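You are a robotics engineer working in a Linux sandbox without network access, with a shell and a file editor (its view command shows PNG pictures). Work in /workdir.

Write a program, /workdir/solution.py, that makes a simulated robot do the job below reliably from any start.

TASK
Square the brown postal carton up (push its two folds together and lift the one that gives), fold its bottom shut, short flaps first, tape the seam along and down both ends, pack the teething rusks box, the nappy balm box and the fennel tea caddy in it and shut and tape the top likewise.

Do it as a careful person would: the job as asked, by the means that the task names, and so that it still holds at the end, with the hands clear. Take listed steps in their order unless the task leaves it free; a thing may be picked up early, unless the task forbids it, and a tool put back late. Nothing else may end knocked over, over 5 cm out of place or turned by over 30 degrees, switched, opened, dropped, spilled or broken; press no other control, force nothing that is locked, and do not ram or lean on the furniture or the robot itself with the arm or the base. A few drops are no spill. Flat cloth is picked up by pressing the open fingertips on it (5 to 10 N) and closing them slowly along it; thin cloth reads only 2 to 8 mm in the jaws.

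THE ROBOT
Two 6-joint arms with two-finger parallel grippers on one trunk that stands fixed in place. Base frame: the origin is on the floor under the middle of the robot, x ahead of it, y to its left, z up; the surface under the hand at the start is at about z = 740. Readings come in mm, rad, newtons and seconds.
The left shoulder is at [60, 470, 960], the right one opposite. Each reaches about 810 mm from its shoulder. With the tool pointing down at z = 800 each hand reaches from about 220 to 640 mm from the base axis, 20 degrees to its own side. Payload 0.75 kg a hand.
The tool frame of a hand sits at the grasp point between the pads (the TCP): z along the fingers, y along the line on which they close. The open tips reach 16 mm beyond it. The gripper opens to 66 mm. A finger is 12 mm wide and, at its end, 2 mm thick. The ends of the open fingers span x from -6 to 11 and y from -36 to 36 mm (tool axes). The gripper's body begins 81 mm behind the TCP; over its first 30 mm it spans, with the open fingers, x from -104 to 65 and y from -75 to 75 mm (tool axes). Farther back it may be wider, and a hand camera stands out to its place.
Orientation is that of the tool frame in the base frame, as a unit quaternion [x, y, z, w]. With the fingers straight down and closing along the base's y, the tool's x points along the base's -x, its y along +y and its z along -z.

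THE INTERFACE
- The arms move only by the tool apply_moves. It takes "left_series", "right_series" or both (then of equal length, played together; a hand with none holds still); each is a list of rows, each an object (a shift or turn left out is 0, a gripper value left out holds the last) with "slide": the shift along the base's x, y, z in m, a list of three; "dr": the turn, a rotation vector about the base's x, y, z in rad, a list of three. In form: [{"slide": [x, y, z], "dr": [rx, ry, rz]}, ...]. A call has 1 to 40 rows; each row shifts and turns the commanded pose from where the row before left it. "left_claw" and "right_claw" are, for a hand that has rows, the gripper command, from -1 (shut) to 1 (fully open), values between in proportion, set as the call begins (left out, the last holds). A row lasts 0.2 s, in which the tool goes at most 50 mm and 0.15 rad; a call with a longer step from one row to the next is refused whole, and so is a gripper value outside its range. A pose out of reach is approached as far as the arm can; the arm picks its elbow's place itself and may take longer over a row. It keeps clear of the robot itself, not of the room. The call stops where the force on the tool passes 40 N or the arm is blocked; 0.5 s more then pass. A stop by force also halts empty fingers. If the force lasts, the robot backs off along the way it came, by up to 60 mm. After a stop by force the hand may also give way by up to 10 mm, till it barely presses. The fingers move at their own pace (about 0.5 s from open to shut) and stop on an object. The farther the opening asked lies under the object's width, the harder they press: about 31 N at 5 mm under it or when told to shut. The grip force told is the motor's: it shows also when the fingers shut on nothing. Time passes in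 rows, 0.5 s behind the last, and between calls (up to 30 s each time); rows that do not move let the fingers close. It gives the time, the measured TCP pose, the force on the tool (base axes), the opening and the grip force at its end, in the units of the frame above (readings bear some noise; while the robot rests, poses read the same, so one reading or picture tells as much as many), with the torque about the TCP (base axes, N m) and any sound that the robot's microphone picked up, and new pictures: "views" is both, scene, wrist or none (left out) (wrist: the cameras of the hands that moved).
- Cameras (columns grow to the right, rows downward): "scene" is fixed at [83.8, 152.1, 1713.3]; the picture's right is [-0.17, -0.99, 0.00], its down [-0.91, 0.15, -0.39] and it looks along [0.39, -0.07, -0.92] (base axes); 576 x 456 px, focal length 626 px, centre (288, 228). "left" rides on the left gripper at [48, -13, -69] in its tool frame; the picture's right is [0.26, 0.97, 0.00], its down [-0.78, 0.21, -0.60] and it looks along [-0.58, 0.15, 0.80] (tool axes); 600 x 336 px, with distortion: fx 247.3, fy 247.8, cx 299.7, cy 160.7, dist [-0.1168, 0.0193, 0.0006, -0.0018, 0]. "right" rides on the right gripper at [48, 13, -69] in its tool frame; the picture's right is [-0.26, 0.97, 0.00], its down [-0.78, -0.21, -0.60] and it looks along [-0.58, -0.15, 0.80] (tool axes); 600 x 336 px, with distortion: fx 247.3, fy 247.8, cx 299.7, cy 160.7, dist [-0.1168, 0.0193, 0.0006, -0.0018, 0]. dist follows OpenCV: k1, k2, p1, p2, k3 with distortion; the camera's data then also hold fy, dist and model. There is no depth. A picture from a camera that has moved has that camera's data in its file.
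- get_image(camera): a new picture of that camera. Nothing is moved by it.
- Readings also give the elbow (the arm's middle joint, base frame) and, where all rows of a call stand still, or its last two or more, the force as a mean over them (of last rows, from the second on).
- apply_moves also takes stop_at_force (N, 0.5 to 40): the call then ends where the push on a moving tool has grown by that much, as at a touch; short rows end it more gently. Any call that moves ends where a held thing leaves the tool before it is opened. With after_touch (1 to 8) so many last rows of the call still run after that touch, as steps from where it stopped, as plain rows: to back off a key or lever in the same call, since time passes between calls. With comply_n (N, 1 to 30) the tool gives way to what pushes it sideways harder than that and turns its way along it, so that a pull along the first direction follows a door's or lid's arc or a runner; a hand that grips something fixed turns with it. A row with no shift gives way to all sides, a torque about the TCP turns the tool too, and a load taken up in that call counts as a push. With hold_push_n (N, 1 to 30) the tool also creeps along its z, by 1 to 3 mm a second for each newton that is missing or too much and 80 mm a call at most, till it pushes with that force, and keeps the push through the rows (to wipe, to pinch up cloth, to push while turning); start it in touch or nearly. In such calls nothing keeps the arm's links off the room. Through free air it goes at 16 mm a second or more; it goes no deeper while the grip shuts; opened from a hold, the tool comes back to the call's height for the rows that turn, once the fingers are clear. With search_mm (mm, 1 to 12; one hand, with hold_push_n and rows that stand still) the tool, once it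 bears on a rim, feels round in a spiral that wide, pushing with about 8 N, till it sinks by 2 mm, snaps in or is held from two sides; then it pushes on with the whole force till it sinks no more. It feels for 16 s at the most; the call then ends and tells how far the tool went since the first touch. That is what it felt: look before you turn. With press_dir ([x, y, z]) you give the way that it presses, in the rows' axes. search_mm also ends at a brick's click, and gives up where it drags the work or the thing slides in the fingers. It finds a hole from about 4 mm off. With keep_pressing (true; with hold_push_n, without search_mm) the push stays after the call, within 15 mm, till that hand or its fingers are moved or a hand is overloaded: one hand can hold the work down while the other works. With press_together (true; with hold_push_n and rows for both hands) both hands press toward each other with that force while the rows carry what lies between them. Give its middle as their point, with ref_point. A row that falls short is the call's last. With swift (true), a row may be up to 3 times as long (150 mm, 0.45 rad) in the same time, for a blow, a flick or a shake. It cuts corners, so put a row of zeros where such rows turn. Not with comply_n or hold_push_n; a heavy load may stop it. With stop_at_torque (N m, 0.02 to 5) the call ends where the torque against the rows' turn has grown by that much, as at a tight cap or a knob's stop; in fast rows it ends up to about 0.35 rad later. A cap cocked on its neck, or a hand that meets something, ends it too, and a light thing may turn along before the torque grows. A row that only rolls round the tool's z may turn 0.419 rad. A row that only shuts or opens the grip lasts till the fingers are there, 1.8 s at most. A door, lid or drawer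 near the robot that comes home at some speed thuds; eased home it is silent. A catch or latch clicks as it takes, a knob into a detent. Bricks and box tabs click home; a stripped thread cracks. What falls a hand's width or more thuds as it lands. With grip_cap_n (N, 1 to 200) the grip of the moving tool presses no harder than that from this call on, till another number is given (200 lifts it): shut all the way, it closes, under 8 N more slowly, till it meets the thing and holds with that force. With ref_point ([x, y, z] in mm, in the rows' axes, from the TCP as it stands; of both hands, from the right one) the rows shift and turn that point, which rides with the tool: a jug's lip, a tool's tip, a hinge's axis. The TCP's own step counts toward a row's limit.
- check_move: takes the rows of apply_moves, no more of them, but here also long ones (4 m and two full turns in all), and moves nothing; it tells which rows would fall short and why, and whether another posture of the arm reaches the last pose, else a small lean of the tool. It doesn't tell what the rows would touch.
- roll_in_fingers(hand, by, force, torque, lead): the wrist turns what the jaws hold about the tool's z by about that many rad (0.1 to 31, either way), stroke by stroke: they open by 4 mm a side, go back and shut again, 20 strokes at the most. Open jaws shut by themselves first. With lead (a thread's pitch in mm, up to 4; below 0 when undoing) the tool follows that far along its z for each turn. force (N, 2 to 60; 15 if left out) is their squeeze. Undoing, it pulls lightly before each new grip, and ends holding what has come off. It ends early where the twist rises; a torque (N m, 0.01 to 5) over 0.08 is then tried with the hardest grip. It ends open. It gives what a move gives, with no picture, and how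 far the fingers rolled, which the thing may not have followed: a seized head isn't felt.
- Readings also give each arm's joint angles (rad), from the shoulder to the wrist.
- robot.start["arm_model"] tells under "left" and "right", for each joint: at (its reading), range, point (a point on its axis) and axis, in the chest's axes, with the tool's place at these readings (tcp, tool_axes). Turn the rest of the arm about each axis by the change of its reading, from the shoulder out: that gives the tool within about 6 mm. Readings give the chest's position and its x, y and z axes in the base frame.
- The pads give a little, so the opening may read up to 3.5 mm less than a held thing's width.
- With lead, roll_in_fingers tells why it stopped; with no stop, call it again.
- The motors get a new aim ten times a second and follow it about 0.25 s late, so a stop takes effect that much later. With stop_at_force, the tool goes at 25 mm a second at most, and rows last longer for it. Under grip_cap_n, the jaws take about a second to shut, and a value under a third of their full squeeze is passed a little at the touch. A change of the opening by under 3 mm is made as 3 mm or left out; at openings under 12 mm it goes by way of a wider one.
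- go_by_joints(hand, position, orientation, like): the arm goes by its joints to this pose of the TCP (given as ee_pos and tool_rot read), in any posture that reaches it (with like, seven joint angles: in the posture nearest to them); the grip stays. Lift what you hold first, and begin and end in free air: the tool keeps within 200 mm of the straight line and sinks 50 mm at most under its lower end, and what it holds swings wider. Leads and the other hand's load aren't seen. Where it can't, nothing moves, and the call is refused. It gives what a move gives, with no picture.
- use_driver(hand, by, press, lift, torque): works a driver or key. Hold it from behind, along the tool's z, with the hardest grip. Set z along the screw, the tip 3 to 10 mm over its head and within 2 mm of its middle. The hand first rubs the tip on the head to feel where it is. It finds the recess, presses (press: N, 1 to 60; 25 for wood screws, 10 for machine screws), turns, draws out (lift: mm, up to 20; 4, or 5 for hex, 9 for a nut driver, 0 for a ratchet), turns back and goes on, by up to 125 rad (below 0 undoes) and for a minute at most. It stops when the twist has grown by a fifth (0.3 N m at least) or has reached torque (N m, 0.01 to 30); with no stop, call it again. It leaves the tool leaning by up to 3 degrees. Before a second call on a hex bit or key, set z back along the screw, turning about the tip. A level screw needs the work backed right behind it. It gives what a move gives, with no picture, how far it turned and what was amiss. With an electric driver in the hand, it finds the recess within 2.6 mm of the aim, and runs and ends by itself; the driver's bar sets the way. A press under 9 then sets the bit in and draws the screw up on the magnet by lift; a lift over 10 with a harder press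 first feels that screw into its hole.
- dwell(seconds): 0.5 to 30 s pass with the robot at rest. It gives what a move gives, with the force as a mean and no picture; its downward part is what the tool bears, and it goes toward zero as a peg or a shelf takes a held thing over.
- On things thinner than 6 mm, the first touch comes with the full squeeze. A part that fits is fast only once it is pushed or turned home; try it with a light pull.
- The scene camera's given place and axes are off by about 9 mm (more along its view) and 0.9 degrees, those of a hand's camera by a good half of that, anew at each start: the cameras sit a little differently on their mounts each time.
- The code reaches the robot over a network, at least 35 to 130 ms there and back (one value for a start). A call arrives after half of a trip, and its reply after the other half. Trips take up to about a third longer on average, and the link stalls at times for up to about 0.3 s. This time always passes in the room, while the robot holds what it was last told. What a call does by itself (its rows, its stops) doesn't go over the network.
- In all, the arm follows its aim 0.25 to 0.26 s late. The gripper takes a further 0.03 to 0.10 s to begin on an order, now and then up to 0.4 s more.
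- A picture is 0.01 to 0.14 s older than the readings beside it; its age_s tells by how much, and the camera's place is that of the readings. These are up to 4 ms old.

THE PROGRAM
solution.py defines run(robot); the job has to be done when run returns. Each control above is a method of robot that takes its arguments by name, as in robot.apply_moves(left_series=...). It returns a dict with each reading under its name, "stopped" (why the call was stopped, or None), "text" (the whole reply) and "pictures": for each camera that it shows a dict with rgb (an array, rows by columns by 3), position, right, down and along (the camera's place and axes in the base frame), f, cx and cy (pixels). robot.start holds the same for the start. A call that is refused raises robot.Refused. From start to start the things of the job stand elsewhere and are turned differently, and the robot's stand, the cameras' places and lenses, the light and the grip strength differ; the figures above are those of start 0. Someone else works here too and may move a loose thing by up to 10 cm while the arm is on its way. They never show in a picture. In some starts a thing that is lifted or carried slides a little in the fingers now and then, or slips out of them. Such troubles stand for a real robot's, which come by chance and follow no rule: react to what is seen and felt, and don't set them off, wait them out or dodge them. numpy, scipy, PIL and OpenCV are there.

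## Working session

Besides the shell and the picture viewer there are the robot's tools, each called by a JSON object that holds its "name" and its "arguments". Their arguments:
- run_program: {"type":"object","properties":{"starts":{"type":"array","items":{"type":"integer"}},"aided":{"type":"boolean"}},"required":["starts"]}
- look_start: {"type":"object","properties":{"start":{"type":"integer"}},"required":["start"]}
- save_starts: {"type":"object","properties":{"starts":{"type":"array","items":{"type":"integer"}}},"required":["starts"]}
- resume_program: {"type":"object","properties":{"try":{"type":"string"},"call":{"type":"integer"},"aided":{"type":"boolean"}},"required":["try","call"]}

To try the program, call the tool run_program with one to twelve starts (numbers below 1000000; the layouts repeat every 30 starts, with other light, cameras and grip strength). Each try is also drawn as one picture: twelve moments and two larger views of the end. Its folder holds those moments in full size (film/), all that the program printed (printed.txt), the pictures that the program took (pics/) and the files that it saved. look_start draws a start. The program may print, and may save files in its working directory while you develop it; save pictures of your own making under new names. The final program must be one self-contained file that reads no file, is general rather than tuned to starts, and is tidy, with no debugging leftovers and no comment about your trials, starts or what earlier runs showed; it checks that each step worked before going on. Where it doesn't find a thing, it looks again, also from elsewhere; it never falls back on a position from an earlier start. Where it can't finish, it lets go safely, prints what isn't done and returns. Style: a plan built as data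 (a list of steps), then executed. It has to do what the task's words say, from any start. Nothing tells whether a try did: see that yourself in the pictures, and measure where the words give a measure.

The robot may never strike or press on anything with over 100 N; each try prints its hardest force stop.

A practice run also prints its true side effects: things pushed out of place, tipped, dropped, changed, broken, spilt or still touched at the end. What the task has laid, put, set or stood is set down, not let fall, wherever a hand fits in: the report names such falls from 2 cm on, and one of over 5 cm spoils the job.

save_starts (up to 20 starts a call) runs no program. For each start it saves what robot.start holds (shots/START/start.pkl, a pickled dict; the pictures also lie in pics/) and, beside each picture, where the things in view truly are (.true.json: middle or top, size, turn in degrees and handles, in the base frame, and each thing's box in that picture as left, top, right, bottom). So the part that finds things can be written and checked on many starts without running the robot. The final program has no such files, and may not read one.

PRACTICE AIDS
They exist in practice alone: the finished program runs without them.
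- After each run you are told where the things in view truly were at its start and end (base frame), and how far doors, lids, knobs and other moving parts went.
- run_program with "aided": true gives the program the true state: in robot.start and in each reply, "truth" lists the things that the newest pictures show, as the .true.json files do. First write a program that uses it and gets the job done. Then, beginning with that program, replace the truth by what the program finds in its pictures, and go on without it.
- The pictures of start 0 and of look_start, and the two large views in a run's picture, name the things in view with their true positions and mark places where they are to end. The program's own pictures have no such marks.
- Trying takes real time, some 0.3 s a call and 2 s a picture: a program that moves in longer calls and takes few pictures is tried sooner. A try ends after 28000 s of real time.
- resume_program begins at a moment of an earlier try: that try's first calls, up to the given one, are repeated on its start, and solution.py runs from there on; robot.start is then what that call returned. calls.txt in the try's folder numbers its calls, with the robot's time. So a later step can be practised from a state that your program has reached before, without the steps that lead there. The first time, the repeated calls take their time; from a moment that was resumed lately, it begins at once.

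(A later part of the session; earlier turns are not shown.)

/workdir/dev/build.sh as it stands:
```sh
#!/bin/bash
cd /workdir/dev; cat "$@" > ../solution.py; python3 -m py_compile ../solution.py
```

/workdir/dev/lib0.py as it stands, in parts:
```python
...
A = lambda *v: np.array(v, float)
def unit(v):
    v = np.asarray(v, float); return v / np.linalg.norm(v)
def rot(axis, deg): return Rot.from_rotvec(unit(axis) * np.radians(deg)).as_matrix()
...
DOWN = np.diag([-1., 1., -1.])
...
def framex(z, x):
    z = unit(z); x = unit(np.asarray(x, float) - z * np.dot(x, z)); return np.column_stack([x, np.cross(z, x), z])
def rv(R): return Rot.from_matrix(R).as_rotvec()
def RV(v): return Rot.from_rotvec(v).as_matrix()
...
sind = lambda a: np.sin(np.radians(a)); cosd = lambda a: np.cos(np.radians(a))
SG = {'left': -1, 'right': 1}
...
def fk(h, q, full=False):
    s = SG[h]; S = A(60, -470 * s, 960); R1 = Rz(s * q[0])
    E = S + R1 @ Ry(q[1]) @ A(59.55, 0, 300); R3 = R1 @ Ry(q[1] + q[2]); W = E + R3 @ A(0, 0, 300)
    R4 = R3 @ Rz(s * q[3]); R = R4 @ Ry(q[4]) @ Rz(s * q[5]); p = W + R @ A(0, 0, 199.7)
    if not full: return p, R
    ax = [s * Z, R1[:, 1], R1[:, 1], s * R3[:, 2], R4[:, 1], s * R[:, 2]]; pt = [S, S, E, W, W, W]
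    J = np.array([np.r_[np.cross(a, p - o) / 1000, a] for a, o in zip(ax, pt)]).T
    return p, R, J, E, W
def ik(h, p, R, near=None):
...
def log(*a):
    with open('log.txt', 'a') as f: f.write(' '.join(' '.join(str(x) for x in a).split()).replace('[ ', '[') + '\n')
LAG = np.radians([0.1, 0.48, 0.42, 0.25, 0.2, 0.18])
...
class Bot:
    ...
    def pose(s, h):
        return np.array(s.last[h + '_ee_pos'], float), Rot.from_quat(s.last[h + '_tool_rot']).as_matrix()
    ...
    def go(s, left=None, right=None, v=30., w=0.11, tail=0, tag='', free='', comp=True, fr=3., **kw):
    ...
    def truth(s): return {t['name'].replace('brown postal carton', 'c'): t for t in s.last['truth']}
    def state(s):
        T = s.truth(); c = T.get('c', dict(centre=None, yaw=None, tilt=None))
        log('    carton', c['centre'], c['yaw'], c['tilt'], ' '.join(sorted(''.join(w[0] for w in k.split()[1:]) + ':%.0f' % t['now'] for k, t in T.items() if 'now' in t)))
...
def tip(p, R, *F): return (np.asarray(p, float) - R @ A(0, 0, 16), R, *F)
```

```bash
cd /workdir; cat $(ls -d runs/* | tail -1)/log.txt
```

```text
('y', 22, -1) ('y', 14, 8) z 1.9 -1.5 h 1.1 10.7 span 410.2 | 2.0/2 8.6/0 OPEN 10 hl 2.1 [449.0, 0.0, 743.0]
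('y', 22, 1) ('y', 14, 8) z 1.7 -1.5 h 5.7 9.5 span 409.8 | 2.0/3 9.7/1 OPEN 10 hl 7.0 [450.0, 0.0, 743.0]
('y', 22, 2.5) ('y', 14, 8) z 1.6 -1.5 h 10.5 10.4 span 391.5 | 2.0/0 2.0/0 2.0/0 2.0/0 2.0/0 hl 19.0 [445.0, 10.0, 742.0]
('y', 22, 4) ('y', 14, 8) z 1.8 -1.2 h 10.7 7.6 span 391.8 | 2.0/0 2.0/0 2.0/0 2.0/0 2.0/0 hl 20.7 [448.0, 28.0, 742.0]
('y', 14, -1) ('y', 14, 8) z 1.4 -1.4 h 2.2 9.1 span 408.7 | 2.0/3 8.6/1 OPEN 10 hl 2.8 [453.0, 32.0, 743.0]
('y', 14, 1) ('y', 14, 8) z 1.1 -1.5 h 2.9 9.5 span 409.0 | 3.2/2 9.1/0 OPEN 10 hl 4.1 [449.0, 32.0, 742.0]
('y', 14, 2.5) ('y', 14, 8) z 1.2 -1.5 h 10.0 10.3 span 388.9 | 2.0/0 2.0/0 2.0/0 2.0/0 2.0/0 hl 18.9 [449.0, 42.0, 742.0]
('y', 14, 4) ('y', 14, 8) z 1.1 -1.3 h 9.4 7.4 span 392.3 | 2.0/0 2.0/0 2.0/0 2.0/0 2.0/0 hl 16.4 [451.0, 58.0, 742.0]
('y', 6, -1) ('y', 14, 8) z 0.3 -1.0 h 1.0 7.0 span 409.3 | 2.0/2 2.0/2 8.4/0 OPEN 13 hl 1.7 [463.0, 87.0, 742.0]
('y', 6, 1) ('y', 14, 8) z 0.3 -1.2 h 3.1 9.6 span 408.3 | 2.0/3 2.0/3 9.0/0 OPEN 13 hl 3.6 [462.0, 88.0, 742.0]
('y', 6, 2.5) ('y', 14, 8) z 0.3 -1.3 h 8.0 10.2 span 406.4 | 2.0/0 2.0/0 2.0/0 2.0/0 2.0/0 hl 15.8 [456.0, 90.0, 742.0]
('y', 6, 4) ('y', 14, 8) z 4.2 -1.1 h 9.3 7.3 span 411.3 | 2.0/2 4.3/2 4.3/2 4.3/3 2.0/0 hl 16.4 [468.0, 150.0, 742.0]
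('xm', 12, -1) ('y', 14, 8) z 5.6 -1.4 h 1.2 7.8 span 413.9 | 2.0/2 2.0/3 2.0/3 2.0/3 9.0/0 OPEN 19 hl 2.1 [472.0, 150.0, 742.0]
('xm', 12, 2) ('y', 14, 8) z 5.6 -1.5 h 3.8 8.8 span 413.6 | 2.0/2 7.4/0 OPEN 10 hl 4.6 [469.0, 152.0, 742.0]
('xm', 12, 4) ('y', 14, 8) z 5.5 -1.1 h 7.3 9.7 span 413.4 | 2.0/2 7.9/0 OPEN 10 hl 8.4 [468.0, 150.0, 742.0]
```

```bash
cd /workdir
cat > dev/sq.py <<'E'
def tipat(b, h): p, R = b.pose(h); return p + 16 * R[:, 2]
def lean(t, w): return framex(-Z * cosd(t) + w * sind(t), np.cross(Z, w) * np.sign(w[1]))
def square(b, top=120):
    c = b.truth()['c']; C = A(*c['centre'][:2], 740); u = A(cosd(c['yaw']), sind(c['yaw']), 0); v = np.cross(Z, u)
    RL = lambda t: lean(t, u); RR = lambda t: lean(t, -u)
    Rl, Rr = RL(16), RR(16); L = C - 122 * u; P = C + 292 * u
    b.go(left=tip(L - 8 * u + 90 * Z, Rl), right=tip(P + 8 * u + 90 * Z, Rr), free='lr')
    b.go(left=tip(L - 8 * u + 20 * Z, Rl), right=tip(P + 8 * u + 20 * Z, Rr), free='lr', v=15)
    b.go(left=tip(L - 8 * u - 7 * Z, Rl), right=tip(P + 8 * u - 4 * Z, Rr), v=5, tail=2)
    zl, zr = [tipat(b, h)[2] - 740 for h in ('left', 'right')]
    pl = tipat(b, 'left') - 1.5 * Z
    b.go(left=tip(pl, Rl), right=tip(P + 8 * u + (zr + 16) * Z, Rr), free='r', v=6)
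    pr = P + (zr + 8) * Z
    b.go(right=tip(pr + 7 * u, Rr), v=4, tail=1)
    pr = pr - (tipat(b, 'right')[2] - pr[2]) * Z
    b.go(right=tip(pr - 12 * u, Rr), v=2, tail=1)
    b.go(left=tip(pl, Rl, 4 * u - Z), right=tip(pr - 9 * u, Rr, -4 * u), v=2, fr=1, tail=1); b.state()
    pr = pr + u * ((tipat(b, 'right') - pr) @ u)
    arc = lambda th: pr + 170 * (u * (cosd(th) - 1) + Z * (sind(th) - sind(2)))
    b.go(left=[tip(pl, Rl, 7 * u - 2 * Z), tip(pl, Rl, 13 * u - 2 * Z)], right=[tip(arc(10), Rr, -7 * u), tip(arc(10), Rr, -13 * u)], v=5, tail=2); b.state()
    for th, F, sh, tl, tr, dz in [(16, 10, 0, 16, 22, 0), (24, 6, 0, 16, 28, 0), (35, 4, 0, 16, 30, 0), (48, 3, 0, 16, 30, 1), (60, 3, 0, 16, 30, 2), (60, 3, 80, 16, 30, 2), (72, 2, 80, 30, 30, 3), (85, 2, 80, 40, 30, 4)]:
        d = unit((240 + 170 * cosd(th)) * u + 170 * sind(th) * Z)
        b.go(right=tip(arc(th) + sh * u - dz * Z, RR(tr), -F * d), left=tip(pl + sh * u + (0 if th < 55 else 7) * Z, RL(tl), F * u), v=6, views='scene' if th in (60, 85) else None, tag=str(th)); b.state()
    b.go(left=[tip(pl + 60 * u + 15 * Z, RL(40)), tip(pl + 20 * u + 70 * Z, RL(45)), tip(pl - 40 * u + 150 * Z, RL(45))], v=12, free='l'); b.state()
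    for th in (95, 105, 113, top, 110, 100, 92):
        b.go(right=tip(arc(th) + sh * u - 4 * Z, RR(30)), v=6, tag=str(th)); b.state()
    b.go(right=tip(arc(92) + (sh + 20) * u + 40 * Z, RR(30)), v=6, free='r', views='scene'); b.state()
    b.go(right=(None, None), tail=30); b.state()
E
cat > dev/m.py <<'E'
def run(robot):
    b = Bot(robot)
    b.go(left=([330, 350, 1000], DOWN), right=([330, -330, 950], DOWN), views='scene', left_claw=-1, right_claw=-1, free='lr')
    square(b)
E
dev/build.sh lib0.py sq.py m.py
```

```text
(no output)
```

{"name": "run_program", "arguments": {"starts": [5], "aided": true}}

```text
start 5: the program ran to its end; ended at 58 s after 27 calls; force stops 0; side effects: none; picture: runs/016_start5/film.png
truly, at the start (base frame, mm): brown postal carton middle [446.0, 0.0, 742.0], turned -89.0 degrees; teething rusks box middle [556.0, 310.0, 779.0], turned -95.0 degrees; brown postal carton inside top [401.0, -1.0, 828.0], turned -89.0 degrees; nappy balm box middle [382.0, 325.0, 761.0], turned -91.0 degrees; fennel tea caddy middle [469.0, 317.0, 780.0], turned -95.0 degrees; brown postal carton front bottom flap middle [352.0, -2.0, 742.0], turned to 0.0 degrees (shut 90.0, open 0.0); brown postal carton left bottom flap middle [355.0, 33.0, 749.0], turned to 0.0 degrees (shut 90.0, open 0.0); brown postal carton back bottom flap middle [356.0, -172.0, 752.0], turned to 0.0 degrees (shut 90.0, open 0.0); brown postal carton left wall middle [445.0, 35.0, 749.0], turned to 2.0 degrees (shut 90.0, open 0.0); brown postal carton back wall middle [450.0, -170.0, 752.0], turned to 178.0 degrees (shut 90.0, open 0.0); brown postal carton left top flap middle [535.0, 38.0, 749.0], turned to 0.0 degrees (shut 90.0, open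 0.0); brown postal carton front top flap middle [540.0, 3.0, 742.0], turned to 0.0 degrees (shut 90.0, open 0.0); brown postal carton back top flap middle [544.0, -167.0, 752.0], turned to 0.0 degrees (shut 90.0, open 0.0); cream goods tray middle [471.0, 317.0, 747.0], turned -95.0 degrees
truly, at the end (base frame, mm): brown postal carton middle [443.0, -41.0, 742.0], turned -85.0 degrees; teething rusks box middle [556.0, 310.0, 779.0], turned -95.0 degrees; brown postal carton inside top [398.0, -44.0, 828.0], turned -85.0 degrees; nappy balm box middle [382.0, 325.0, 761.0], turned -91.0 degrees; fennel tea caddy middle [469.0, 317.0, 780.0], turned -95.0 degrees; cream goods tray middle [471.0, 317.0, 747.0], turned -95.0 degrees; brown postal carton back wall middle [456.0, -210.0, 752.0], turned to 178.0 degrees (shut 90.0, open 0.0); brown postal carton back bottom flap middle [363.0, -217.0, 752.0], turned to 0.0 degrees (shut 90.0, open 0.0); brown postal carton back top flap middle [550.0, -203.0, 752.0], turned to 0.0 degrees (shut 90.0, open 0.0); brown postal carton left wall middle [440.0, -6.0, 749.0], turned to 2.0 degrees (shut 90.0, open 0.0); brown postal carton left top flap middle [530.0, 1.0, 749.0], turned to 0.0 degrees (shut 90.0, open 0.0); brown postal carton left bottom flap middle [350.0, -13.0, 749.0], turned to 0.0 degrees (shut 90.0, open 0.0); brown postal carton front top flap middle [536.0, -33.0, 742.0], turned to 0.0 degrees (shut 90.0, open 0.0); brown postal carton front bottom flap middle [349.0, -48.0, 742.0], turned to 0.0 degrees (shut 90.0, open 0.0); red tape gun middle [534.0, -415.0, 769.0], turned 15.0 degrees; postal carton leaflet middle [802.0, -68.0, 873.0], turned -76.0 degrees
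truly, parts that move: brown postal carton front bottom flap turns from 90 (shut) to 0 (open) degrees: 0 at the start, 0 to 0 on the way, 0 at the end; brown postal carton left bottom flap turns from 90 (shut) to 0 (open) degrees: 0 at the start, 0 to 0 on the way, 0 at the end; brown postal carton back bottom flap turns from 90 (shut) to 0 (open) degrees: 0 at the start, 0 to 0 on the way, 0 at the end; brown postal carton left wall turns from 90 (shut) to 0 (open) degrees: 2 at the start, 2 to 2 on the way, 2 at the end; brown postal carton back wall turns from 90 (shut) to 0 (open) degrees: 178 at the start, 178 to 178 on the way, 178 at the end; brown postal carton left top flap turns from 90 (shut) to 0 (open) degrees: 0 at the start, 0 to 0 on the way, 0 at the end; brown postal carton front top flap turns from 90 (shut) to 0 (open) degrees: 0 at the start, 0 to 0 on the way, 0 at the end; brown postal carton back top flap turns from 90 (shut) to 0 (open) degrees: 0 at the start, 0 to 0 on the way, 0 at the end
```

```bash
cd /workdir; cat $(ls -d runs/* | tail -1)/log.txt | sed 's/ q \[.*//; s/ w [0-9.]*//; s/ bbf.*lw:/ lw:/; s/ rbf.*//' | tail -n +7
```

```text
4 l [443 136 757] e [-0.3 1.5 8.3] 0.3 F [-16 14 22]
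4 r [447 -306 754] e [-4. -1.6 2.1] 0.7 F [-11 -5 15]
5 l [443 136 757] e [-0.3 0.1 1.9] 0.2 F [4 -3 5]
5 r [446 -307 763] e [-5. -2.9 -6.5] 1.2 F [2 1 -7]
6 r [453 -304 764] e [1.5 -0.5 2.6] 0.6 F [-6 -2 2]
7 r [458 -284 765] e [6.9 -0.1 5.6] 1.5 F [-8 -4 4]
8 l [443 126 760] e [-0.5 -9.8 4.9] 1.4 F [0 2 0]
8 r [456 -275 766] e [4.8 12. 6.6] 1.8 F [2 0 -1]
carton [446.0, 2.0, 743.0] -89.0 1 lw:2
9 l [433 100 766] e [-10.2 -35.4 11.1] 4.0 F [-4 3 0]
9 r [447 -235 792] e [-3.6 37.7 9.4] 3.5 F [-1 0 -5]
carton [442.0, -23.0, 744.0] -87.0 1 lw:2
10 16 l [436 106 766] e [-6.9 -30.1 10.3] 3.4 F [2 -2 -2]
10 16 r [446 -241 805] e [-4.4 28.9 6. ] 2.4 F [9 4 -6]
carton [442.0, -23.0, 742.0] -87.0 0 lw:2
11 24 l [440 120 761] e [-3.7 -15.8 6.2] 1.8 F [2 -3 0]
11 24 r [450 -246 825] e [-1.1 17.1 4. ] 1.3 F [9 3 -6]
carton [442.0, -23.0, 742.0] -87.0 0 lw:2
12 35 l [441 127 759] e [-2.3 -9.3 3.6] 1.3 F [2 -1 2]
12 35 r [451 -236 850] e [1. 11.6 1.2] 0.8 F [1 0 -6]
carton [442.0, -23.0, 742.0] -87.0 0 lw:2
13 48 l [441 130 758] e [-2.5 -5.7 2.3] 0.7 F [0 1 3]
13 48 r [454 -215 877] e [3.7 7.8 0.1] 0.7 F [1 0 -7]
carton [442.0, -23.0, 742.0] -87.0 0 lw:2
14 60 l [440 132 758] e [-3.4 -4.2 -4.6] 0.5 F [6 -3 -6]
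14 60 r [452 -186 896] e [2.8 7.3 -0.9] 0.6 F [0 0 -6]
carton [442.0, -23.0, 742.0] -87.0 0 lw:2
15 60 l [449 55 766] e [4.5 -1.3 3.4] 1.4 F [-8 11 7]
15 60 r [456 -266 899] e [4.7 8.2 2.4] 0.8 F [10 3 -4]
carton [446.0, -55.0, 742.0] -87.0 0 lw:2
16 72 l [450 58 764] e [5.6 -1.9 3.6] 1.3 F [10 -6 1]
16 72 r [456 -237 913] e [5.8 4.2 2.5] 0.6 F [-2 -1 -3]
carton [446.0, -57.0, 742.0] -87.0 0 lw:2
17 85 l [447 59 762] e [2.7 -2.8 3.4] 1.0 F [1 -1 4]
17 85 r [456 -200 920] e [6.8 3.5 2.7] 0.8 F [-8 -4 1]
carton [444.0, -58.0, 742.0] -87.0 0 lw:2
18 l [446 184 896] e [3.8 0.9 -4.9] 0.8 F [10 -4 -5]
carton [443.0, -41.0, 742.0] -85.0 0 lw:2
19 95 r [459 -174 921] e [9.7 -0.3 3.8] 1.1 F [-9 -5 0]
carton [443.0, -41.0, 742.0] -85.0 0 lw:2
20 105 r [458 -145 915] e [9.6 -0.5 3.6] 1.1 F [-8 -6 0]
carton [443.0, -41.0, 742.0] -85.0 0 lw:2
21 113 r [457 -122 907] e [9.3 0.3 3.4] 1.1 F [-9 -6 1]
carton [443.0, -41.0, 742.0] -85.0 0 lw:2
22 120 r [457 -104 897] e [8.9 0. 2.6] 1.1 F [-9 -6 1]
carton [443.0, -41.0, 742.0] -85.0 0 lw:2
23 110 r [456 -129 906] e [7.9 1.5 -1.2] 1.1 F [12 7 -4]
carton [443.0, -41.0, 742.0] -85.0 0 lw:2
24 100 r [457 -157 914] e [8.5 2.1 -1.2] 1.0 F [12 6 -3]
carton [443.0, -41.0, 742.0] -85.0 0 lw:2
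25 92 r [458 -181 917] e [8.9 2. -0.6] 0.8 F [10 6 -2]
carton [443.0, -41.0, 742.0] -85.0 0 lw:2
26 r [460 -202 962] e [10.1 1.4 0.3] 0.8 F [1 1 -7]
carton [443.0, -41.0, 742.0] -85.0 0 lw:2
27 r [452 -204 966] e [2.4 -1.3 4.8] 0.8 F [8 3 0]
carton [443.0, -41.0, 742.0] -85.0 0 lw:2
```

```bash
cd /workdir; cat > dev/e5.py <<'E'
def run(robot):
    b = Bot(robot); b.quiet = 1; rng = np.random.default_rng(3); out = []
    aim = {h: b.pose(h) for h in SG}
    def rec(): out.append({h: dict(aim=aim[h], pose=b.pose(h), q=b.q(h), F=b.last[h + '_force'], T=b.last[h + '_ft_torque']) for h in SG})
    rec()
    for k in range(70):
        rows = {}; tg = {}
        for h in SG:
            s = SG[h]
            while 1:
                if k % 2 == 0:
                    p = A(rng.uniform(280, 540), -s * rng.uniform(110, 380), rng.uniform(900, 1100))
                    R = rot(X, s * rng.uniform(0, 80)) @ rot(Y, rng.uniform(-30, 15)) @ rot(Z, rng.uniform(-40, 40)) @ DOWN
                else: p = aim[h][0] + rng.normal(0, 12, 3); R = RV(rng.normal(0, .04, 3)) @ aim[h][1]
                q = ik(h, p, R, b.q(h))
                if q is not None and q[4] > 0.5 and q[2] > 0.5 and abs(q[3]) < 2 and q[4] < 2: break
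            tg[h] = (p, R)
        n = int(max(max(np.linalg.norm(tg[h][0] - aim[h][0]) / 25, np.linalg.norm(rv(tg[h][1] @ aim[h][1].T)) / .1, 3) for h in SG)) + 1
        for h in SG: rows[h + '_series'] = [dict(slide=list((tg[h][0] - aim[h][0]) / n / 1000), dr=list(rv(tg[h][1] @ aim[h][1].T) / n))] * n + [dict(slide=[0, 0, 0])] * 4
        b.last = robot.apply_moves(**rows); aim = tg; rec()
        if b.last['stopped'] or 'short' in b.last['text']: log(k, b.last['text'][:300])
    pickle.dump(out, open('cal.pkl', 'wb'))
E
dev/build.sh lib0.py e5.py
```

```text
(no output)
```

{"name": "run_program", "arguments": {"starts": [5,3]}}

```text
start 5: the program ran to its end; ended at 198 s after 70 calls; force stops 0; side effects: none; picture: runs/017_start5/film.png
truly, at the start (base frame, mm): brown postal carton middle [446.0, 0.0, 742.0], turned -89.0 degrees; teething rusks box middle [556.0, 310.0, 779.0], turned -95.0 degrees; brown postal carton inside top [401.0, -1.0, 828.0], turned -89.0 degrees; nappy balm box middle [382.0, 325.0, 761.0], turned -91.0 degrees; fennel tea caddy middle [469.0, 317.0, 780.0], turned -95.0 degrees; brown postal carton front bottom flap middle [352.0, -2.0, 742.0], turned to 0.0 degrees (shut 90.0, open 0.0); brown postal carton left bottom flap middle [355.0, 33.0, 749.0], turned to 0.0 degrees (shut 90.0, open 0.0); brown postal carton back bottom flap middle [356.0, -172.0, 752.0], turned to 0.0 degrees (shut 90.0, open 0.0); brown postal carton left wall middle [445.0, 35.0, 749.0], turned to 2.0 degrees (shut 90.0, open 0.0); brown postal carton back wall middle [450.0, -170.0, 752.0], turned to 178.0 degrees (shut 90.0, open 0.0); brown postal carton left top flap middle [535.0, 38.0, 749.0], turned to 0.0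 degrees (shut 90.0, open 0.0); brown postal carton front top flap middle [540.0, 3.0, 742.0], turned to 0.0 degrees (shut 90.0, open 0.0); brown postal carton back top flap middle [544.0, -167.0, 752.0], turned to 0.0 degrees (shut 90.0, open 0.0); cream goods tray middle [471.0, 317.0, 747.0], turned -95.0 degrees
truly, at the end (base frame, mm): brown postal carton middle [446.0, 0.0, 742.0], turned -89.0 degrees; teething rusks box middle [556.0, 310.0, 779.0], turned -95.0 degrees; brown postal carton inside top [401.0, -1.0, 828.0], turned -89.0 degrees; nappy balm box middle [382.0, 325.0, 761.0], turned -91.0 degrees; fennel tea caddy middle [469.0, 317.0, 780.0], turned -95.0 degrees; red tape gun middle [534.0, -415.0, 769.0], turned 15.0 degrees; brown postal carton right wall middle [451.0, -205.0, 745.0], turned to 2.0 degrees (shut 90.0, open 0.0); brown postal carton right top flap middle [541.0, -203.0, 745.0], turned to -0.0 degrees (shut 90.0, open 0.0); brown postal carton back wall middle [450.0, -170.0, 752.0], turned to 178.0 degrees (shut 90.0, open 0.0); brown postal carton back top flap middle [544.0, -167.0, 752.0], turned to 0.0 degrees (shut 90.0, open 0.0); brown postal carton right bottom flap middle [361.0, -207.0, 745.0], turned to -0.0 degrees (shut 90.0, open 0.0); brown postal carton back bottom flap middle [356.0, -172.0, 752.0], turned to 0.0 degrees (shut 90.0, open 0.0); brown postal carton left top flap middle [535.0, 38.0, 749.0], turned to 0.0 degrees (shut 90.0, open 0.0); brown postal carton left wall middle [445.0, 35.0, 749.0], turned to 2.0 degrees (shut 90.0, open 0.0); brown postal carton front top flap middle [540.0, 3.0, 742.0], turned to 0.0 degrees (shut 90.0, open 0.0); brown postal carton left bottom flap middle [355.0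, 33.0, 749.0], turned to 0.0 degrees (shut 90.0, open 0.0)
truly, parts that move: brown postal carton front bottom flap turns from 90 (shut) to 0 (open) degrees: 0 at the start, 0 to 0 on the way, 0 at the end; brown postal carton left bottom flap turns from 90 (shut) to 0 (open) degrees: 0 at the start, 0 to 0 on the way, 0 at the end; brown postal carton back bottom flap turns from 90 (shut) to 0 (open) degrees: 0 at the start, 0 to 0 on the way, 0 at the end; brown postal carton left wall turns from 90 (shut) to 0 (open) degrees: 2 at the start, 2 to 2 on the way, 2 at the end; brown postal carton back wall turns from 90 (shut) to 0 (open) degrees: 178 at the start, 178 to 178 on the way, 178 at the end; brown postal carton left top flap turns from 90 (shut) to 0 (open) degrees: 0 at the start, 0 to 0 on the way, 0 at the end; brown postal carton front top flap turns from 90 (shut) to 0 (open) degrees: 0 at the start, 0 to 0 on the way, 0 at the end; brown postal carton back top flap turns from 90 (shut) to 0 (open) degrees: 0 at the start, 0 to 0 on the way, 0 at the end

start 3: the program ran to its end; ended at 199 s after 70 calls; force stops 0; side effects: none; picture: runs/017_start3/film.png
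truly, at the start (base frame, mm): brown postal carton middle [441.0, 16.0, 742.0], turned -91.0 degrees; teething rusks box middle [494.0, 307.0, 779.0], turned -87.0 degrees; brown postal carton inside top [397.0, 17.0, 828.0], turned -91.0 degrees; nappy balm box middle [319.0, 299.0, 761.0], turned -83.0 degrees; fennel tea caddy middle [407.0, 303.0, 780.0], turned -87.0 degrees; brown postal carton front bottom flap middle [348.0, 18.0, 742.0], turned to 0.0 degrees (shut 90.0, open 0.0); brown postal carton left bottom flap middle [352.0, 53.0, 749.0], turned to 0.0 degrees (shut 90.0, open 0.0); brown postal carton back bottom flap middle [345.0, -152.0, 752.0], turned to 0.0 degrees (shut 90.0, open 0.0); brown postal carton left wall middle [442.0, 52.0, 749.0], turned to 2.0 degrees (shut 90.0, open 0.0); brown postal carton back wall middle [439.0, -153.0, 752.0], turned to 178.0 degrees (shut 90.0, open 0.0); brown postal carton front top flap middle [535.0, 15.0, 742.0], turned to 0.0 degrees (shut 90.0, open 0.0); brown postal carton left top flap middle [532.0, 50.0, 749.0], turned to 0.0 degrees (shut 90.0, open 0.0); brown postal carton back top flap middle [533.0, -155.0, 752.0], turned to 0.0 degrees (shut 90.0, open 0.0); cream goods tray middle [409.0, 303.0, 747.0], turned -87.0 degrees; red tape gun middle [460.0, -416.0, 769.0], turned 31.0 degrees
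truly, at the end (base frame, mm): brown postal carton middle [441.0, 16.0, 742.0], turned -91.0 degrees; teething rusks box middle [494.0, 307.0, 779.0], turned -87.0 degrees; brown postal carton inside top [397.0, 17.0, 828.0], turned -91.0 degrees; nappy balm box middle [319.0, 299.0, 761.0], turned -83.0 degrees; fennel tea caddy middle [407.0, 303.0, 780.0], turned -87.0 degrees; red tape gun middle [460.0, -416.0, 769.0], turned 31.0 degrees; brown postal carton right top flap middle [529.0, -190.0, 745.0], turned to -0.0 degrees (shut 90.0, open 0.0); brown postal carton right wall middle [439.0, -189.0, 745.0], turned to 2.0 degrees (shut 90.0, open 0.0); brown postal carton back top flap middle [533.0, -155.0, 752.0], turned to 0.0 degrees (shut 90.0, open 0.0); brown postal carton back wall middle [439.0, -153.0, 752.0], turned to 178.0 degrees (shut 90.0, open 0.0); brown postal carton back bottom flap middle [345.0, -152.0, 752.0], turned to 0.0 degrees (shut 90.0, open 0.0); brown postal carton left top flap middle [532.0, 50.0, 749.0], turned to 0.0 degrees (shut 90.0, open 0.0); brown postal carton left wall middle [442.0, 52.0, 749.0], turned to 2.0 degrees (shut 90.0, open 0.0); brown postal carton front top flap middle [535.0, 15.0, 742.0], turned to 0.0 degrees (shut 90.0, open 0.0); brown postal carton left bottom flap middle [352.0, 53.0, 749.0], turned to 0.0 degrees (shut 90.0, open 0.0); cream goods tray middle [409.0, 303.0, 747.0], turned -87.0 degrees
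truly, parts that move: brown postal carton front bottom flap turns from 90 (shut) to 0 (open) degrees: 0 at the start, 0 to 0 on the way, 0 at the end; brown postal carton left bottom flap turns from 90 (shut) to 0 (open) degrees: 0 at the start, 0 to 0 on the way, 0 at the end; brown postal carton back bottom flap turns from 90 (shut) to 0 (open) degrees: 0 at the start, 0 to 0 on the way, 0 at the end; brown postal carton left wall turns from 90 (shut) to 0 (open) degrees: 2 at the start, 2 to 2 on the way, 2 at the end; brown postal carton back wall turns from 90 (shut) to 0 (open) degrees: 178 at the start, 178 to 178 on the way, 178 at the end; brown postal carton front top flap turns from 90 (shut) to 0 (open) degrees: 0 at the start, 0 to 0 on the way, 0 at the end; brown postal carton left top flap turns from 90 (shut) to 0 (open) degrees: 0 at the start, 0 to 0 on the way, 0 at the end; brown postal carton back top flap turns from 90 (shut) to 0 (open) degrees: 0 at the start, 0 to 0 on the way, 0 at the end
```

```bash
cd /workdir; cat runs/017*/log.txt; cat > dev/fitj.py <<'E'
import sys; sys.path.insert(0,'/workdir/dev')
from lib0 import *
import glob
np.set_printoptions(precision=3)
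for f in sorted(glob.glob('/workdir/runs/017*/cal.pkl')):
  D=pickle.load(open(f,'rb'))
  for h in SG:
    dq=[];tau=[];G=[];mv=[];qp=None
    for d in D[1:]:
        d=d[h]; q=ik(h,*d['pose'],d['q']); qa=ik(h,*d['aim'],q); p,R,J,E,W=fk(h,q,True)
        dq.append(qa-q); tau.append(J.T@np.r_[d['F'],d['T']])
        S=A(60,-470*SG[h],960); ax=J[3:].T; pt=[S,S,E,W,W,W]
        g=lambda c,j: np.cross((c-pt[j])/1000,-Z)@ax[j]
        G.append([[g(E,j)*(j<2),g(W,j)*(j<3),g(p,j)] for j in range(6)]); mv.append(q-qp if qp is not None else q*0); qp=q
    dq=np.array(dq);tau=np.array(tau);G=np.array(G);mv=np.array(mv)
    print(f[-18:],h)
    for j in range(6):
        cols=[k for k in range(3) if np.abs(G[:,j,k]).max()>1e-3]
        M=np.column_stack([tau[:,j],np.ones(len(dq)),G[:,j,cols]]); c,*_=np.linalg.lstsq(M,dq[:,j],rcond=None)
        m=np.abs(mv[:,j])>0.01; fr=-tau[m,j]*np.sign(mv[m,j])
        print(j,'K %.0f'%(-1/c[0]),'off %.2f'%np.degrees(c[1]),'g',c[2:],'res %.3f'%np.degrees((dq[:,j]-M@c).std()),'fric %.2f+-%.2f'%(np.median(fr),fr.std()),'lag %.2f'%np.degrees(np.median(fr)*-c[0]))
E
python3 dev/fitj.py
```

```text
017_start3/cal.pkl left
0 K 2553 off 0.11 g [] res 0.312 fric -0.05+-1.04 lag -0.00
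1 K 210 off 1.48 g [ 0.097 -0.07   0.   ] res 0.564 fric 0.20+-0.93 lag 0.05
2 K 277 off -1.18 g [0.021 0.01 ] res 0.561 fric 2.37+-1.27 lag 0.49
3 K -2305 off 0.24 g [-0.004] res 0.490 fric -0.04+-0.46 lag 0.00
4 K -861 off -0.04 g [-0.052] res 0.548 fric -1.08+-1.55 lag 0.07
5 K -15 off -0.28 g [] res 0.518 fric -0.01+-0.04 lag 0.02
017_start3/cal.pkl right
0 K 3935 off 0.15 g [] res 0.339 fric -0.05+-0.92 lag -0.00
1 K 205 off 4.76 g [ 0.206 -0.258 -0.015] res 0.510 fric 0.18+-0.82 lag 0.05
2 K 493 off -2.44 g [ 0.261 -0.063] res 0.592 fric 1.93+-1.02 lag 0.22
3 K 1088 off -0.07 g [0.033] res 0.600 fric -0.17+-0.41 lag -0.01
4 K -2926 off -0.50 g [-0.088] res 0.554 fric -0.32+-1.20 lag 0.01
5 K -12 off -0.73 g [] res 0.841 fric -0.02+-0.05 lag 0.07
017_start5/cal.pkl left
0 K 2107 off 0.28 g [] res 0.313 fric 0.02+-0.90 lag 0.00
1 K 151 off 0.92 g [ 0.053 -0.051  0.014] res 0.543 fric 0.38+-0.87 lag 0.14
2 K 298 off -0.87 g [ 0.037 -0.016] res 0.483 fric 2.09+-1.18 lag 0.40
3 K -32117 off -0.30 g [-0.034] res 0.448 fric -0.08+-0.41 lag 0.00
4 K -850 off -0.37 g [-0.016] res 0.621 fric -0.87+-1.48 lag 0.06
5 K -41 off -0.07 g [] res 0.499 fric -0.00+-0.04 lag 0.00
017_start5/cal.pkl right
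0 K 3251 off 0.20 g [] res 0.339 fric 0.04+-0.88 lag 0.00
1 K 182 off 3.93 g [ 0.164 -0.217 -0.01 ] res 0.513 fric 0.30+-0.74 lag 0.09
2 K 355 off -2.21 g [ 0.219 -0.04 ] res 0.561 fric 1.94+-0.99 lag 0.31
3 K 723 off -0.22 g [0.012] res 0.599 fric -0.17+-0.44 lag -0.01
4 K -10079 off -0.44 g [-0.076] res 0.524 fric -0.33+-1.17 lag 0.00
5 K -17 off -0.50 g [] res 0.892 fric -0.01+-0.05 lag 0.04cat: 'runs/017*/log.txt': No such file or directory
```

```bash
cd /workdir; cat >> dev/fitj.py <<'E'
import matplotlib; matplotlib.use('Agg'); import matplotlib.pyplot as plt
fig,ax=plt.subplots(3,6,figsize=(18,8))
for j in range(6):
    ax[0,j].plot(np.degrees(dq[:,j]),'.-'); ax[1,j].plot(np.degrees(mv[:,j]).clip(-6,6),np.degrees(dq[:,j]),'.'); ax[2,j].plot(tau[:,j],np.degrees(dq[:,j]),'.')
plt.tight_layout(); plt.savefig('/workdir/pics/a.png',dpi=80)
E
python3 dev/fitj.py | tail -1
```

```text
5 K -17 off -0.50 g [] res 0.892 fric -0.01+-0.05 lag 0.04Traceback (most recent call last):
  File "/workdir/dev/fitj.py", line 22, in <module>
    import matplotlib; matplotlib.use('Agg'); import matplotlib.pyplot as plt
    ^^^^^^^^^^^^^^^^^
ModuleNotFoundError: No module named 'matplotlib'
```

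```bash
cd /workdir; cat > dev/plot.py <<'E'
import cv2,numpy as np
def grid(cells,cols,out='a',w=260,h=200):
    rows=(len(cells)+cols-1)//cols; S=np.full((rows*h,cols*w,3),255,np.uint8)
    for k,(t,*ser) in enumerate(cells):
        xs=np.concatenate([s[0] for s in ser]); ys=np.concatenate([s[1] for s in ser]); x0,x1,y0,y1=xs.min(),xs.max()+1e-9,ys.min(),ys.max()+1e-9
        ox,oy=k%cols*w,k//cols*h; f=lambda x,y:(int(ox+10+(x-x0)/(x1-x0)*(w-20)),int(oy+h-10-(y-y0)/(y1-y0)*(h-40)))
        if y0<0<y1: cv2.line(S,f(x0,0),f(x1,0),(200,200,200))
        if x0<0<x1: cv2.line(S,f(0,y0),f(0,y1),(200,200,200))
        for s,c in zip(ser,[(200,0,0),(0,0,220),(0,150,0),(0,0,0)]):
            for x,y in zip(*s): cv2.circle(S,f(x,y),2,c,-1)
        cv2.putText(S,'%s x%.3g..%.3g y%.3g..%.3g'%(t,x0,x1,y0,y1),(ox+2,oy+14),0,0.36,(0,0,0)); cv2.rectangle(S,(ox,oy),(ox+w,oy+h),(0,0,0))
    cv2.imwrite('/workdir/pics/%s.png'%out,S)
E
head -n -5 dev/fitj.py > /tmp/f.py; cat >> /tmp/f.py <<'E'
from plot import grid
d=np.degrees
grid([('t%d'%j,(np.arange(len(dq)),d(dq[:,j]))) for j in range(6)]+[('mv',(d(mv[:,j]).clip(-6,6),d(dq[:,j]))) for j in range(6)]+[('tau',(tau[:,j],d(dq[:,j]))) for j in range(6)],6)
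E
python3 /tmp/f.py | tail -1
```

```text
5 K -17 off -0.50 g [] res 0.892 fric -0.01+-0.05 lag 0.04
```

View /workdir/pics/a.png

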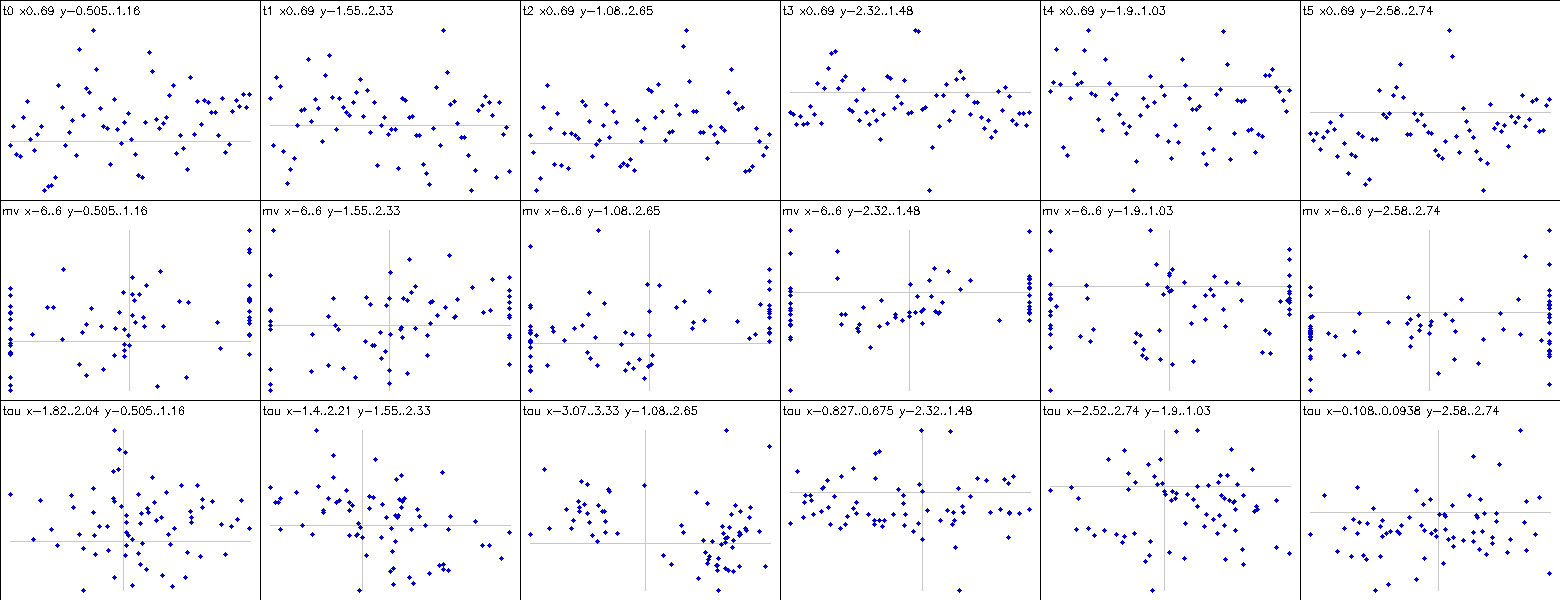

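```bash
cd /workdir; cat > dev/fitj.py <<'E'
import sys; sys.path.insert(0,'/workdir/dev')
from lib0 import *
import glob
from plot import grid
from scipy.optimize import least_squares
np.set_printoptions(precision=2)
cells=[]
for f in sorted(glob.glob('/workdir/runs/017*/cal.pkl'))[:1]:
  D=pickle.load(open(f,'rb'))
  for h in SG:
    E=np.array([np.r_[d[h]['aim'][0]-d[h]['pose'][0],np.degrees(rv(d[h]['aim'][1]@d[h]['pose'][1].T))] for d in D])
    Q=np.degrees([ik(h,*d[h]['pose'],d[h]['q'])-d[h]['q'] for d in D])
    cells+=[('e%d'%j,(np.arange(len(E)),E[:,j])) for j in range(6)]+[('ik-q%d'%j,(np.array([d[h]['q'][j] for d in D]),Q[:,j])) for j in range(6)]
grid(cells,6)
E
python3 dev/fitj.py
```

```text
(no output)
```

View /workdir/pics/a.png

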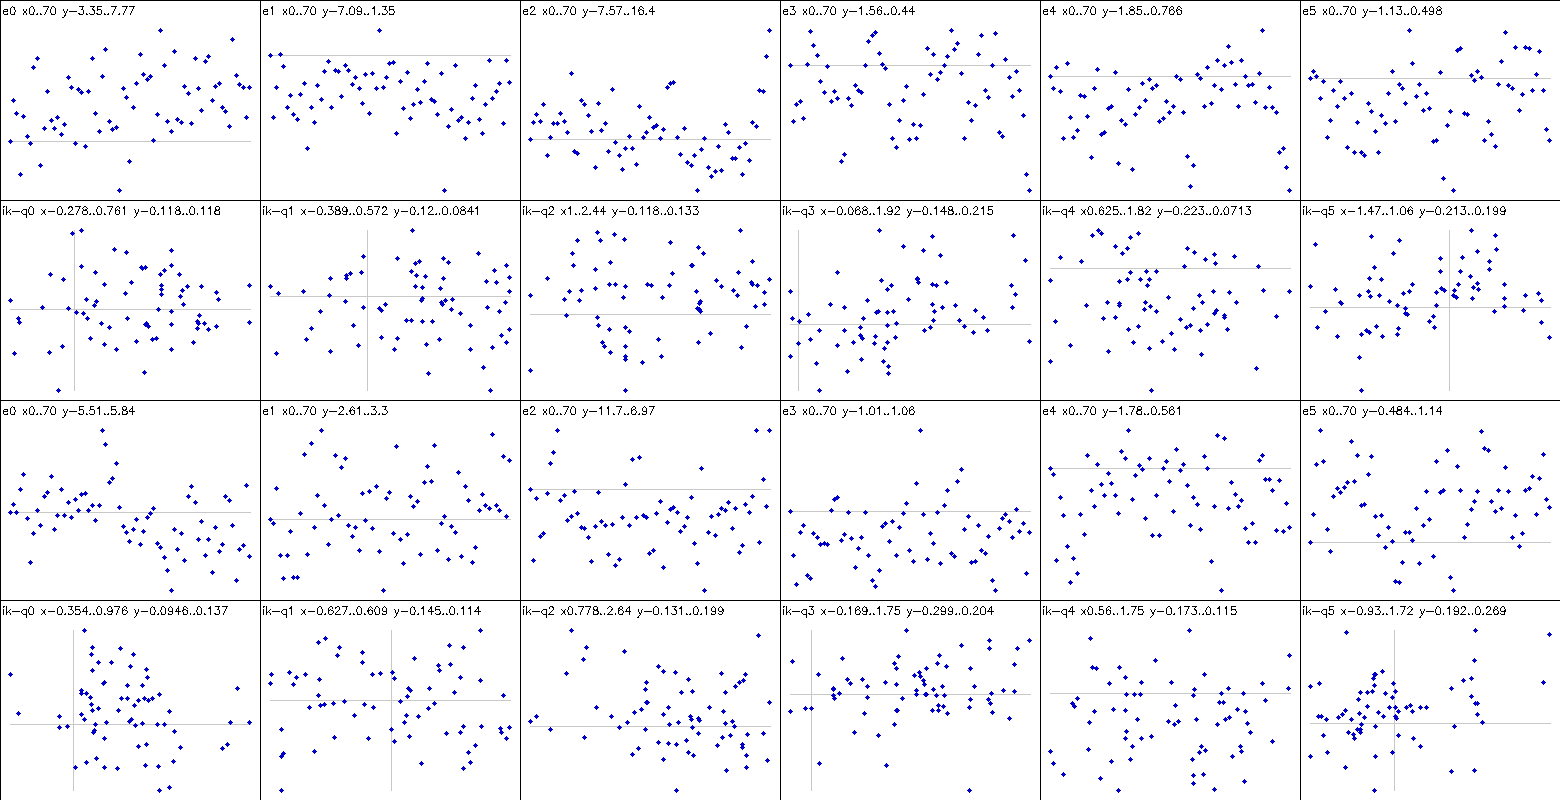

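```bash
cd /workdir; cat > dev/fitj.py <<'E'
import sys; sys.path.insert(0,'/workdir/dev')
from lib0 import *
import glob
from plot import grid
from scipy.optimize import least_squares
np.set_printoptions(precision=2)
cells=[]
for f in sorted(glob.glob('/workdir/runs/017*/cal.pkl')):
  D=pickle.load(open(f,'rb'))
  for h in SG:
    Q=np.array([d[h]['q'] for d in D]); Q=np.array([(q+ik(h,*d[h]['pose'],q))/2 for q,d in zip(Q,D)])
    W=[];G=[];w=np.zeros(6);TAU=[]
    for k in range(1,len(D)):
        (p0,R0),(p1,R1)=D[k-1][h]['aim'],D[k][h]['aim']; qp=ik(h,p0,R0,Q[k-1])
        for t in np.linspace(0,1,21)[1:]:
            q=ik(h,p0+(p1-p0)*t,RV(rv(R1@R0.T)*t)@R0,qp); w=np.clip(w+(q-qp)/LAG,-1,1); qp=q
        W.append(w); p,R,J,E,Wr=fk(h,Q[k],True); S=A(60,-470*SG[h],960); ax=J[3:].T; pt=[S,S,E,Wr,Wr,Wr]
        g=lambda c,j: np.cross((c-pt[j])/1000,-Z)@ax[j]
        G.append([[g(E,j)*(j<2),g(Wr,j)*(j<3),g(p,j),g(Wr+R[:,0]*100,j)*(j>2)] for j in range(6)]); TAU.append(J.T@np.r_[D[k][h]['F'],D[k][h]['T']])
    W=np.array(W);G=np.array(G);TAU=np.array(TAU)
    def res(x,show=False):
        dq=np.degrees([ik(h,d[h]['aim'][0]+x[:3],d[h]['aim'][1]@RV(np.radians(x[3:])),q)-q for d,q in zip(D[1:],Q[1:])]); out=[]
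        for j in range(6):
            M=np.column_stack([W[:,j],G[:,j]]); c=np.linalg.solve(M.T@M+1e-4*np.eye(5),M.T@dq[:,j]); out.append(dq[:,j]-M@c)
            if show: print(j,c,'res %.2f'%out[-1].std(),'tau/way %.2f %.2f'%(np.polyfit(W[:,j],TAU[:,j],1)[0],np.corrcoef(W[:,j],TAU[:,j])[0,1])); cells.append(('r%d'%j,(np.arange(len(dq)),out[-1])))
        return np.concatenate(out)
    x=least_squares(res,np.zeros(6)).x; print(f[-18:],h,x); res(x,True)
grid(cells,6,h=150)
E
python3 dev/fitj.py
```

```text
017_start3/cal.pkl left [-2.13  1.61  7.12  0.2  -0.66  0.18]
0 [0.11 0.   0.   0.   0.  ] res 0.16 tau/way -0.22 -0.20
1 [ 0.6  -0.77 -0.78 -1.07  0.  ] res 0.32 tau/way -0.46 -0.43
2 [ 0.39  0.   -2.23  0.72  0.  ] res 0.41 tau/way -2.28 -0.93
3 [ 0.12  0.    0.   -2.73 -1.38] res 0.23 tau/way -0.05 -0.10
4 [ 0.19  0.    0.   -1.64 -1.29] res 0.26 tau/way 0.29 0.17
5 [0.09 0.   0.   0.   1.45] res 0.29 tau/way 0.00 0.12
017_start3/cal.pkl right [ 2.94  0.15 10.6  -0.84 -0.86 -0.02]
0 [0.14 0.   0.   0.   0.  ] res 0.22 tau/way 0.04 0.05
1 [ 0.48 -1.98 -1.31 -0.23  0.  ] res 0.28 tau/way -0.40 -0.44
2 [ 0.32  0.    2.55 -4.04  0.  ] res 0.36 tau/way -1.93 -0.94
3 [ 0.19  0.    0.   -1.64  3.04] res 0.25 tau/way 0.13 0.30
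4 [ 0.06  0.    0.   -0.65  0.27] res 0.28 tau/way 0.26 0.19
5 [ 0.14  0.    0.    0.   -1.03] res 0.33 tau/way 0.01 0.24
017_start5/cal.pkl left [-2.24  1.79  6.89  0.59 -0.53  0.13]
0 [0.14 0.   0.   0.   0.  ] res 0.17 tau/way -0.15 -0.16
1 [ 0.62 -1.27 -1.11 -0.72  0.  ] res 0.30 tau/way -0.59 -0.56
2 [ 0.31  0.   -0.43 -0.25  0.  ] res 0.32 tau/way -1.99 -0.92
3 [ 0.16  0.    0.   -2.64 -1.  ] res 0.25 tau/way -0.05 -0.11
4 [ 0.13  0.    0.   -1.07  1.73] res 0.25 tau/way 0.34 0.22
5 [0.19 0.   0.   0.   3.03] res 0.23 tau/way -0.01 -0.12
017_start5/cal.pkl right [ 2.99  0.43 10.42 -0.94 -0.71 -0.18]
0 [0.12 0.   0.   0.   0.  ] res 0.19 tau/way 0.04 0.05
1 [ 0.51 -1.9  -0.55 -0.81  0.  ] res 0.28 tau/way -0.53 -0.57
2 [ 0.37  0.    0.13 -2.25  0.  ] res 0.33 tau/way -1.84 -0.94
3 [ 0.17  0.    0.   -2.38  1.74] res 0.25 tau/way 0.11 0.26
4 [ 0.06  0.    0.   -1.07 -2.47] res 0.29 tau/way 0.22 0.17
5 [ 0.16  0.    0.   -0.    0.39] res 0.33 tau/way 0.01 0.14
```

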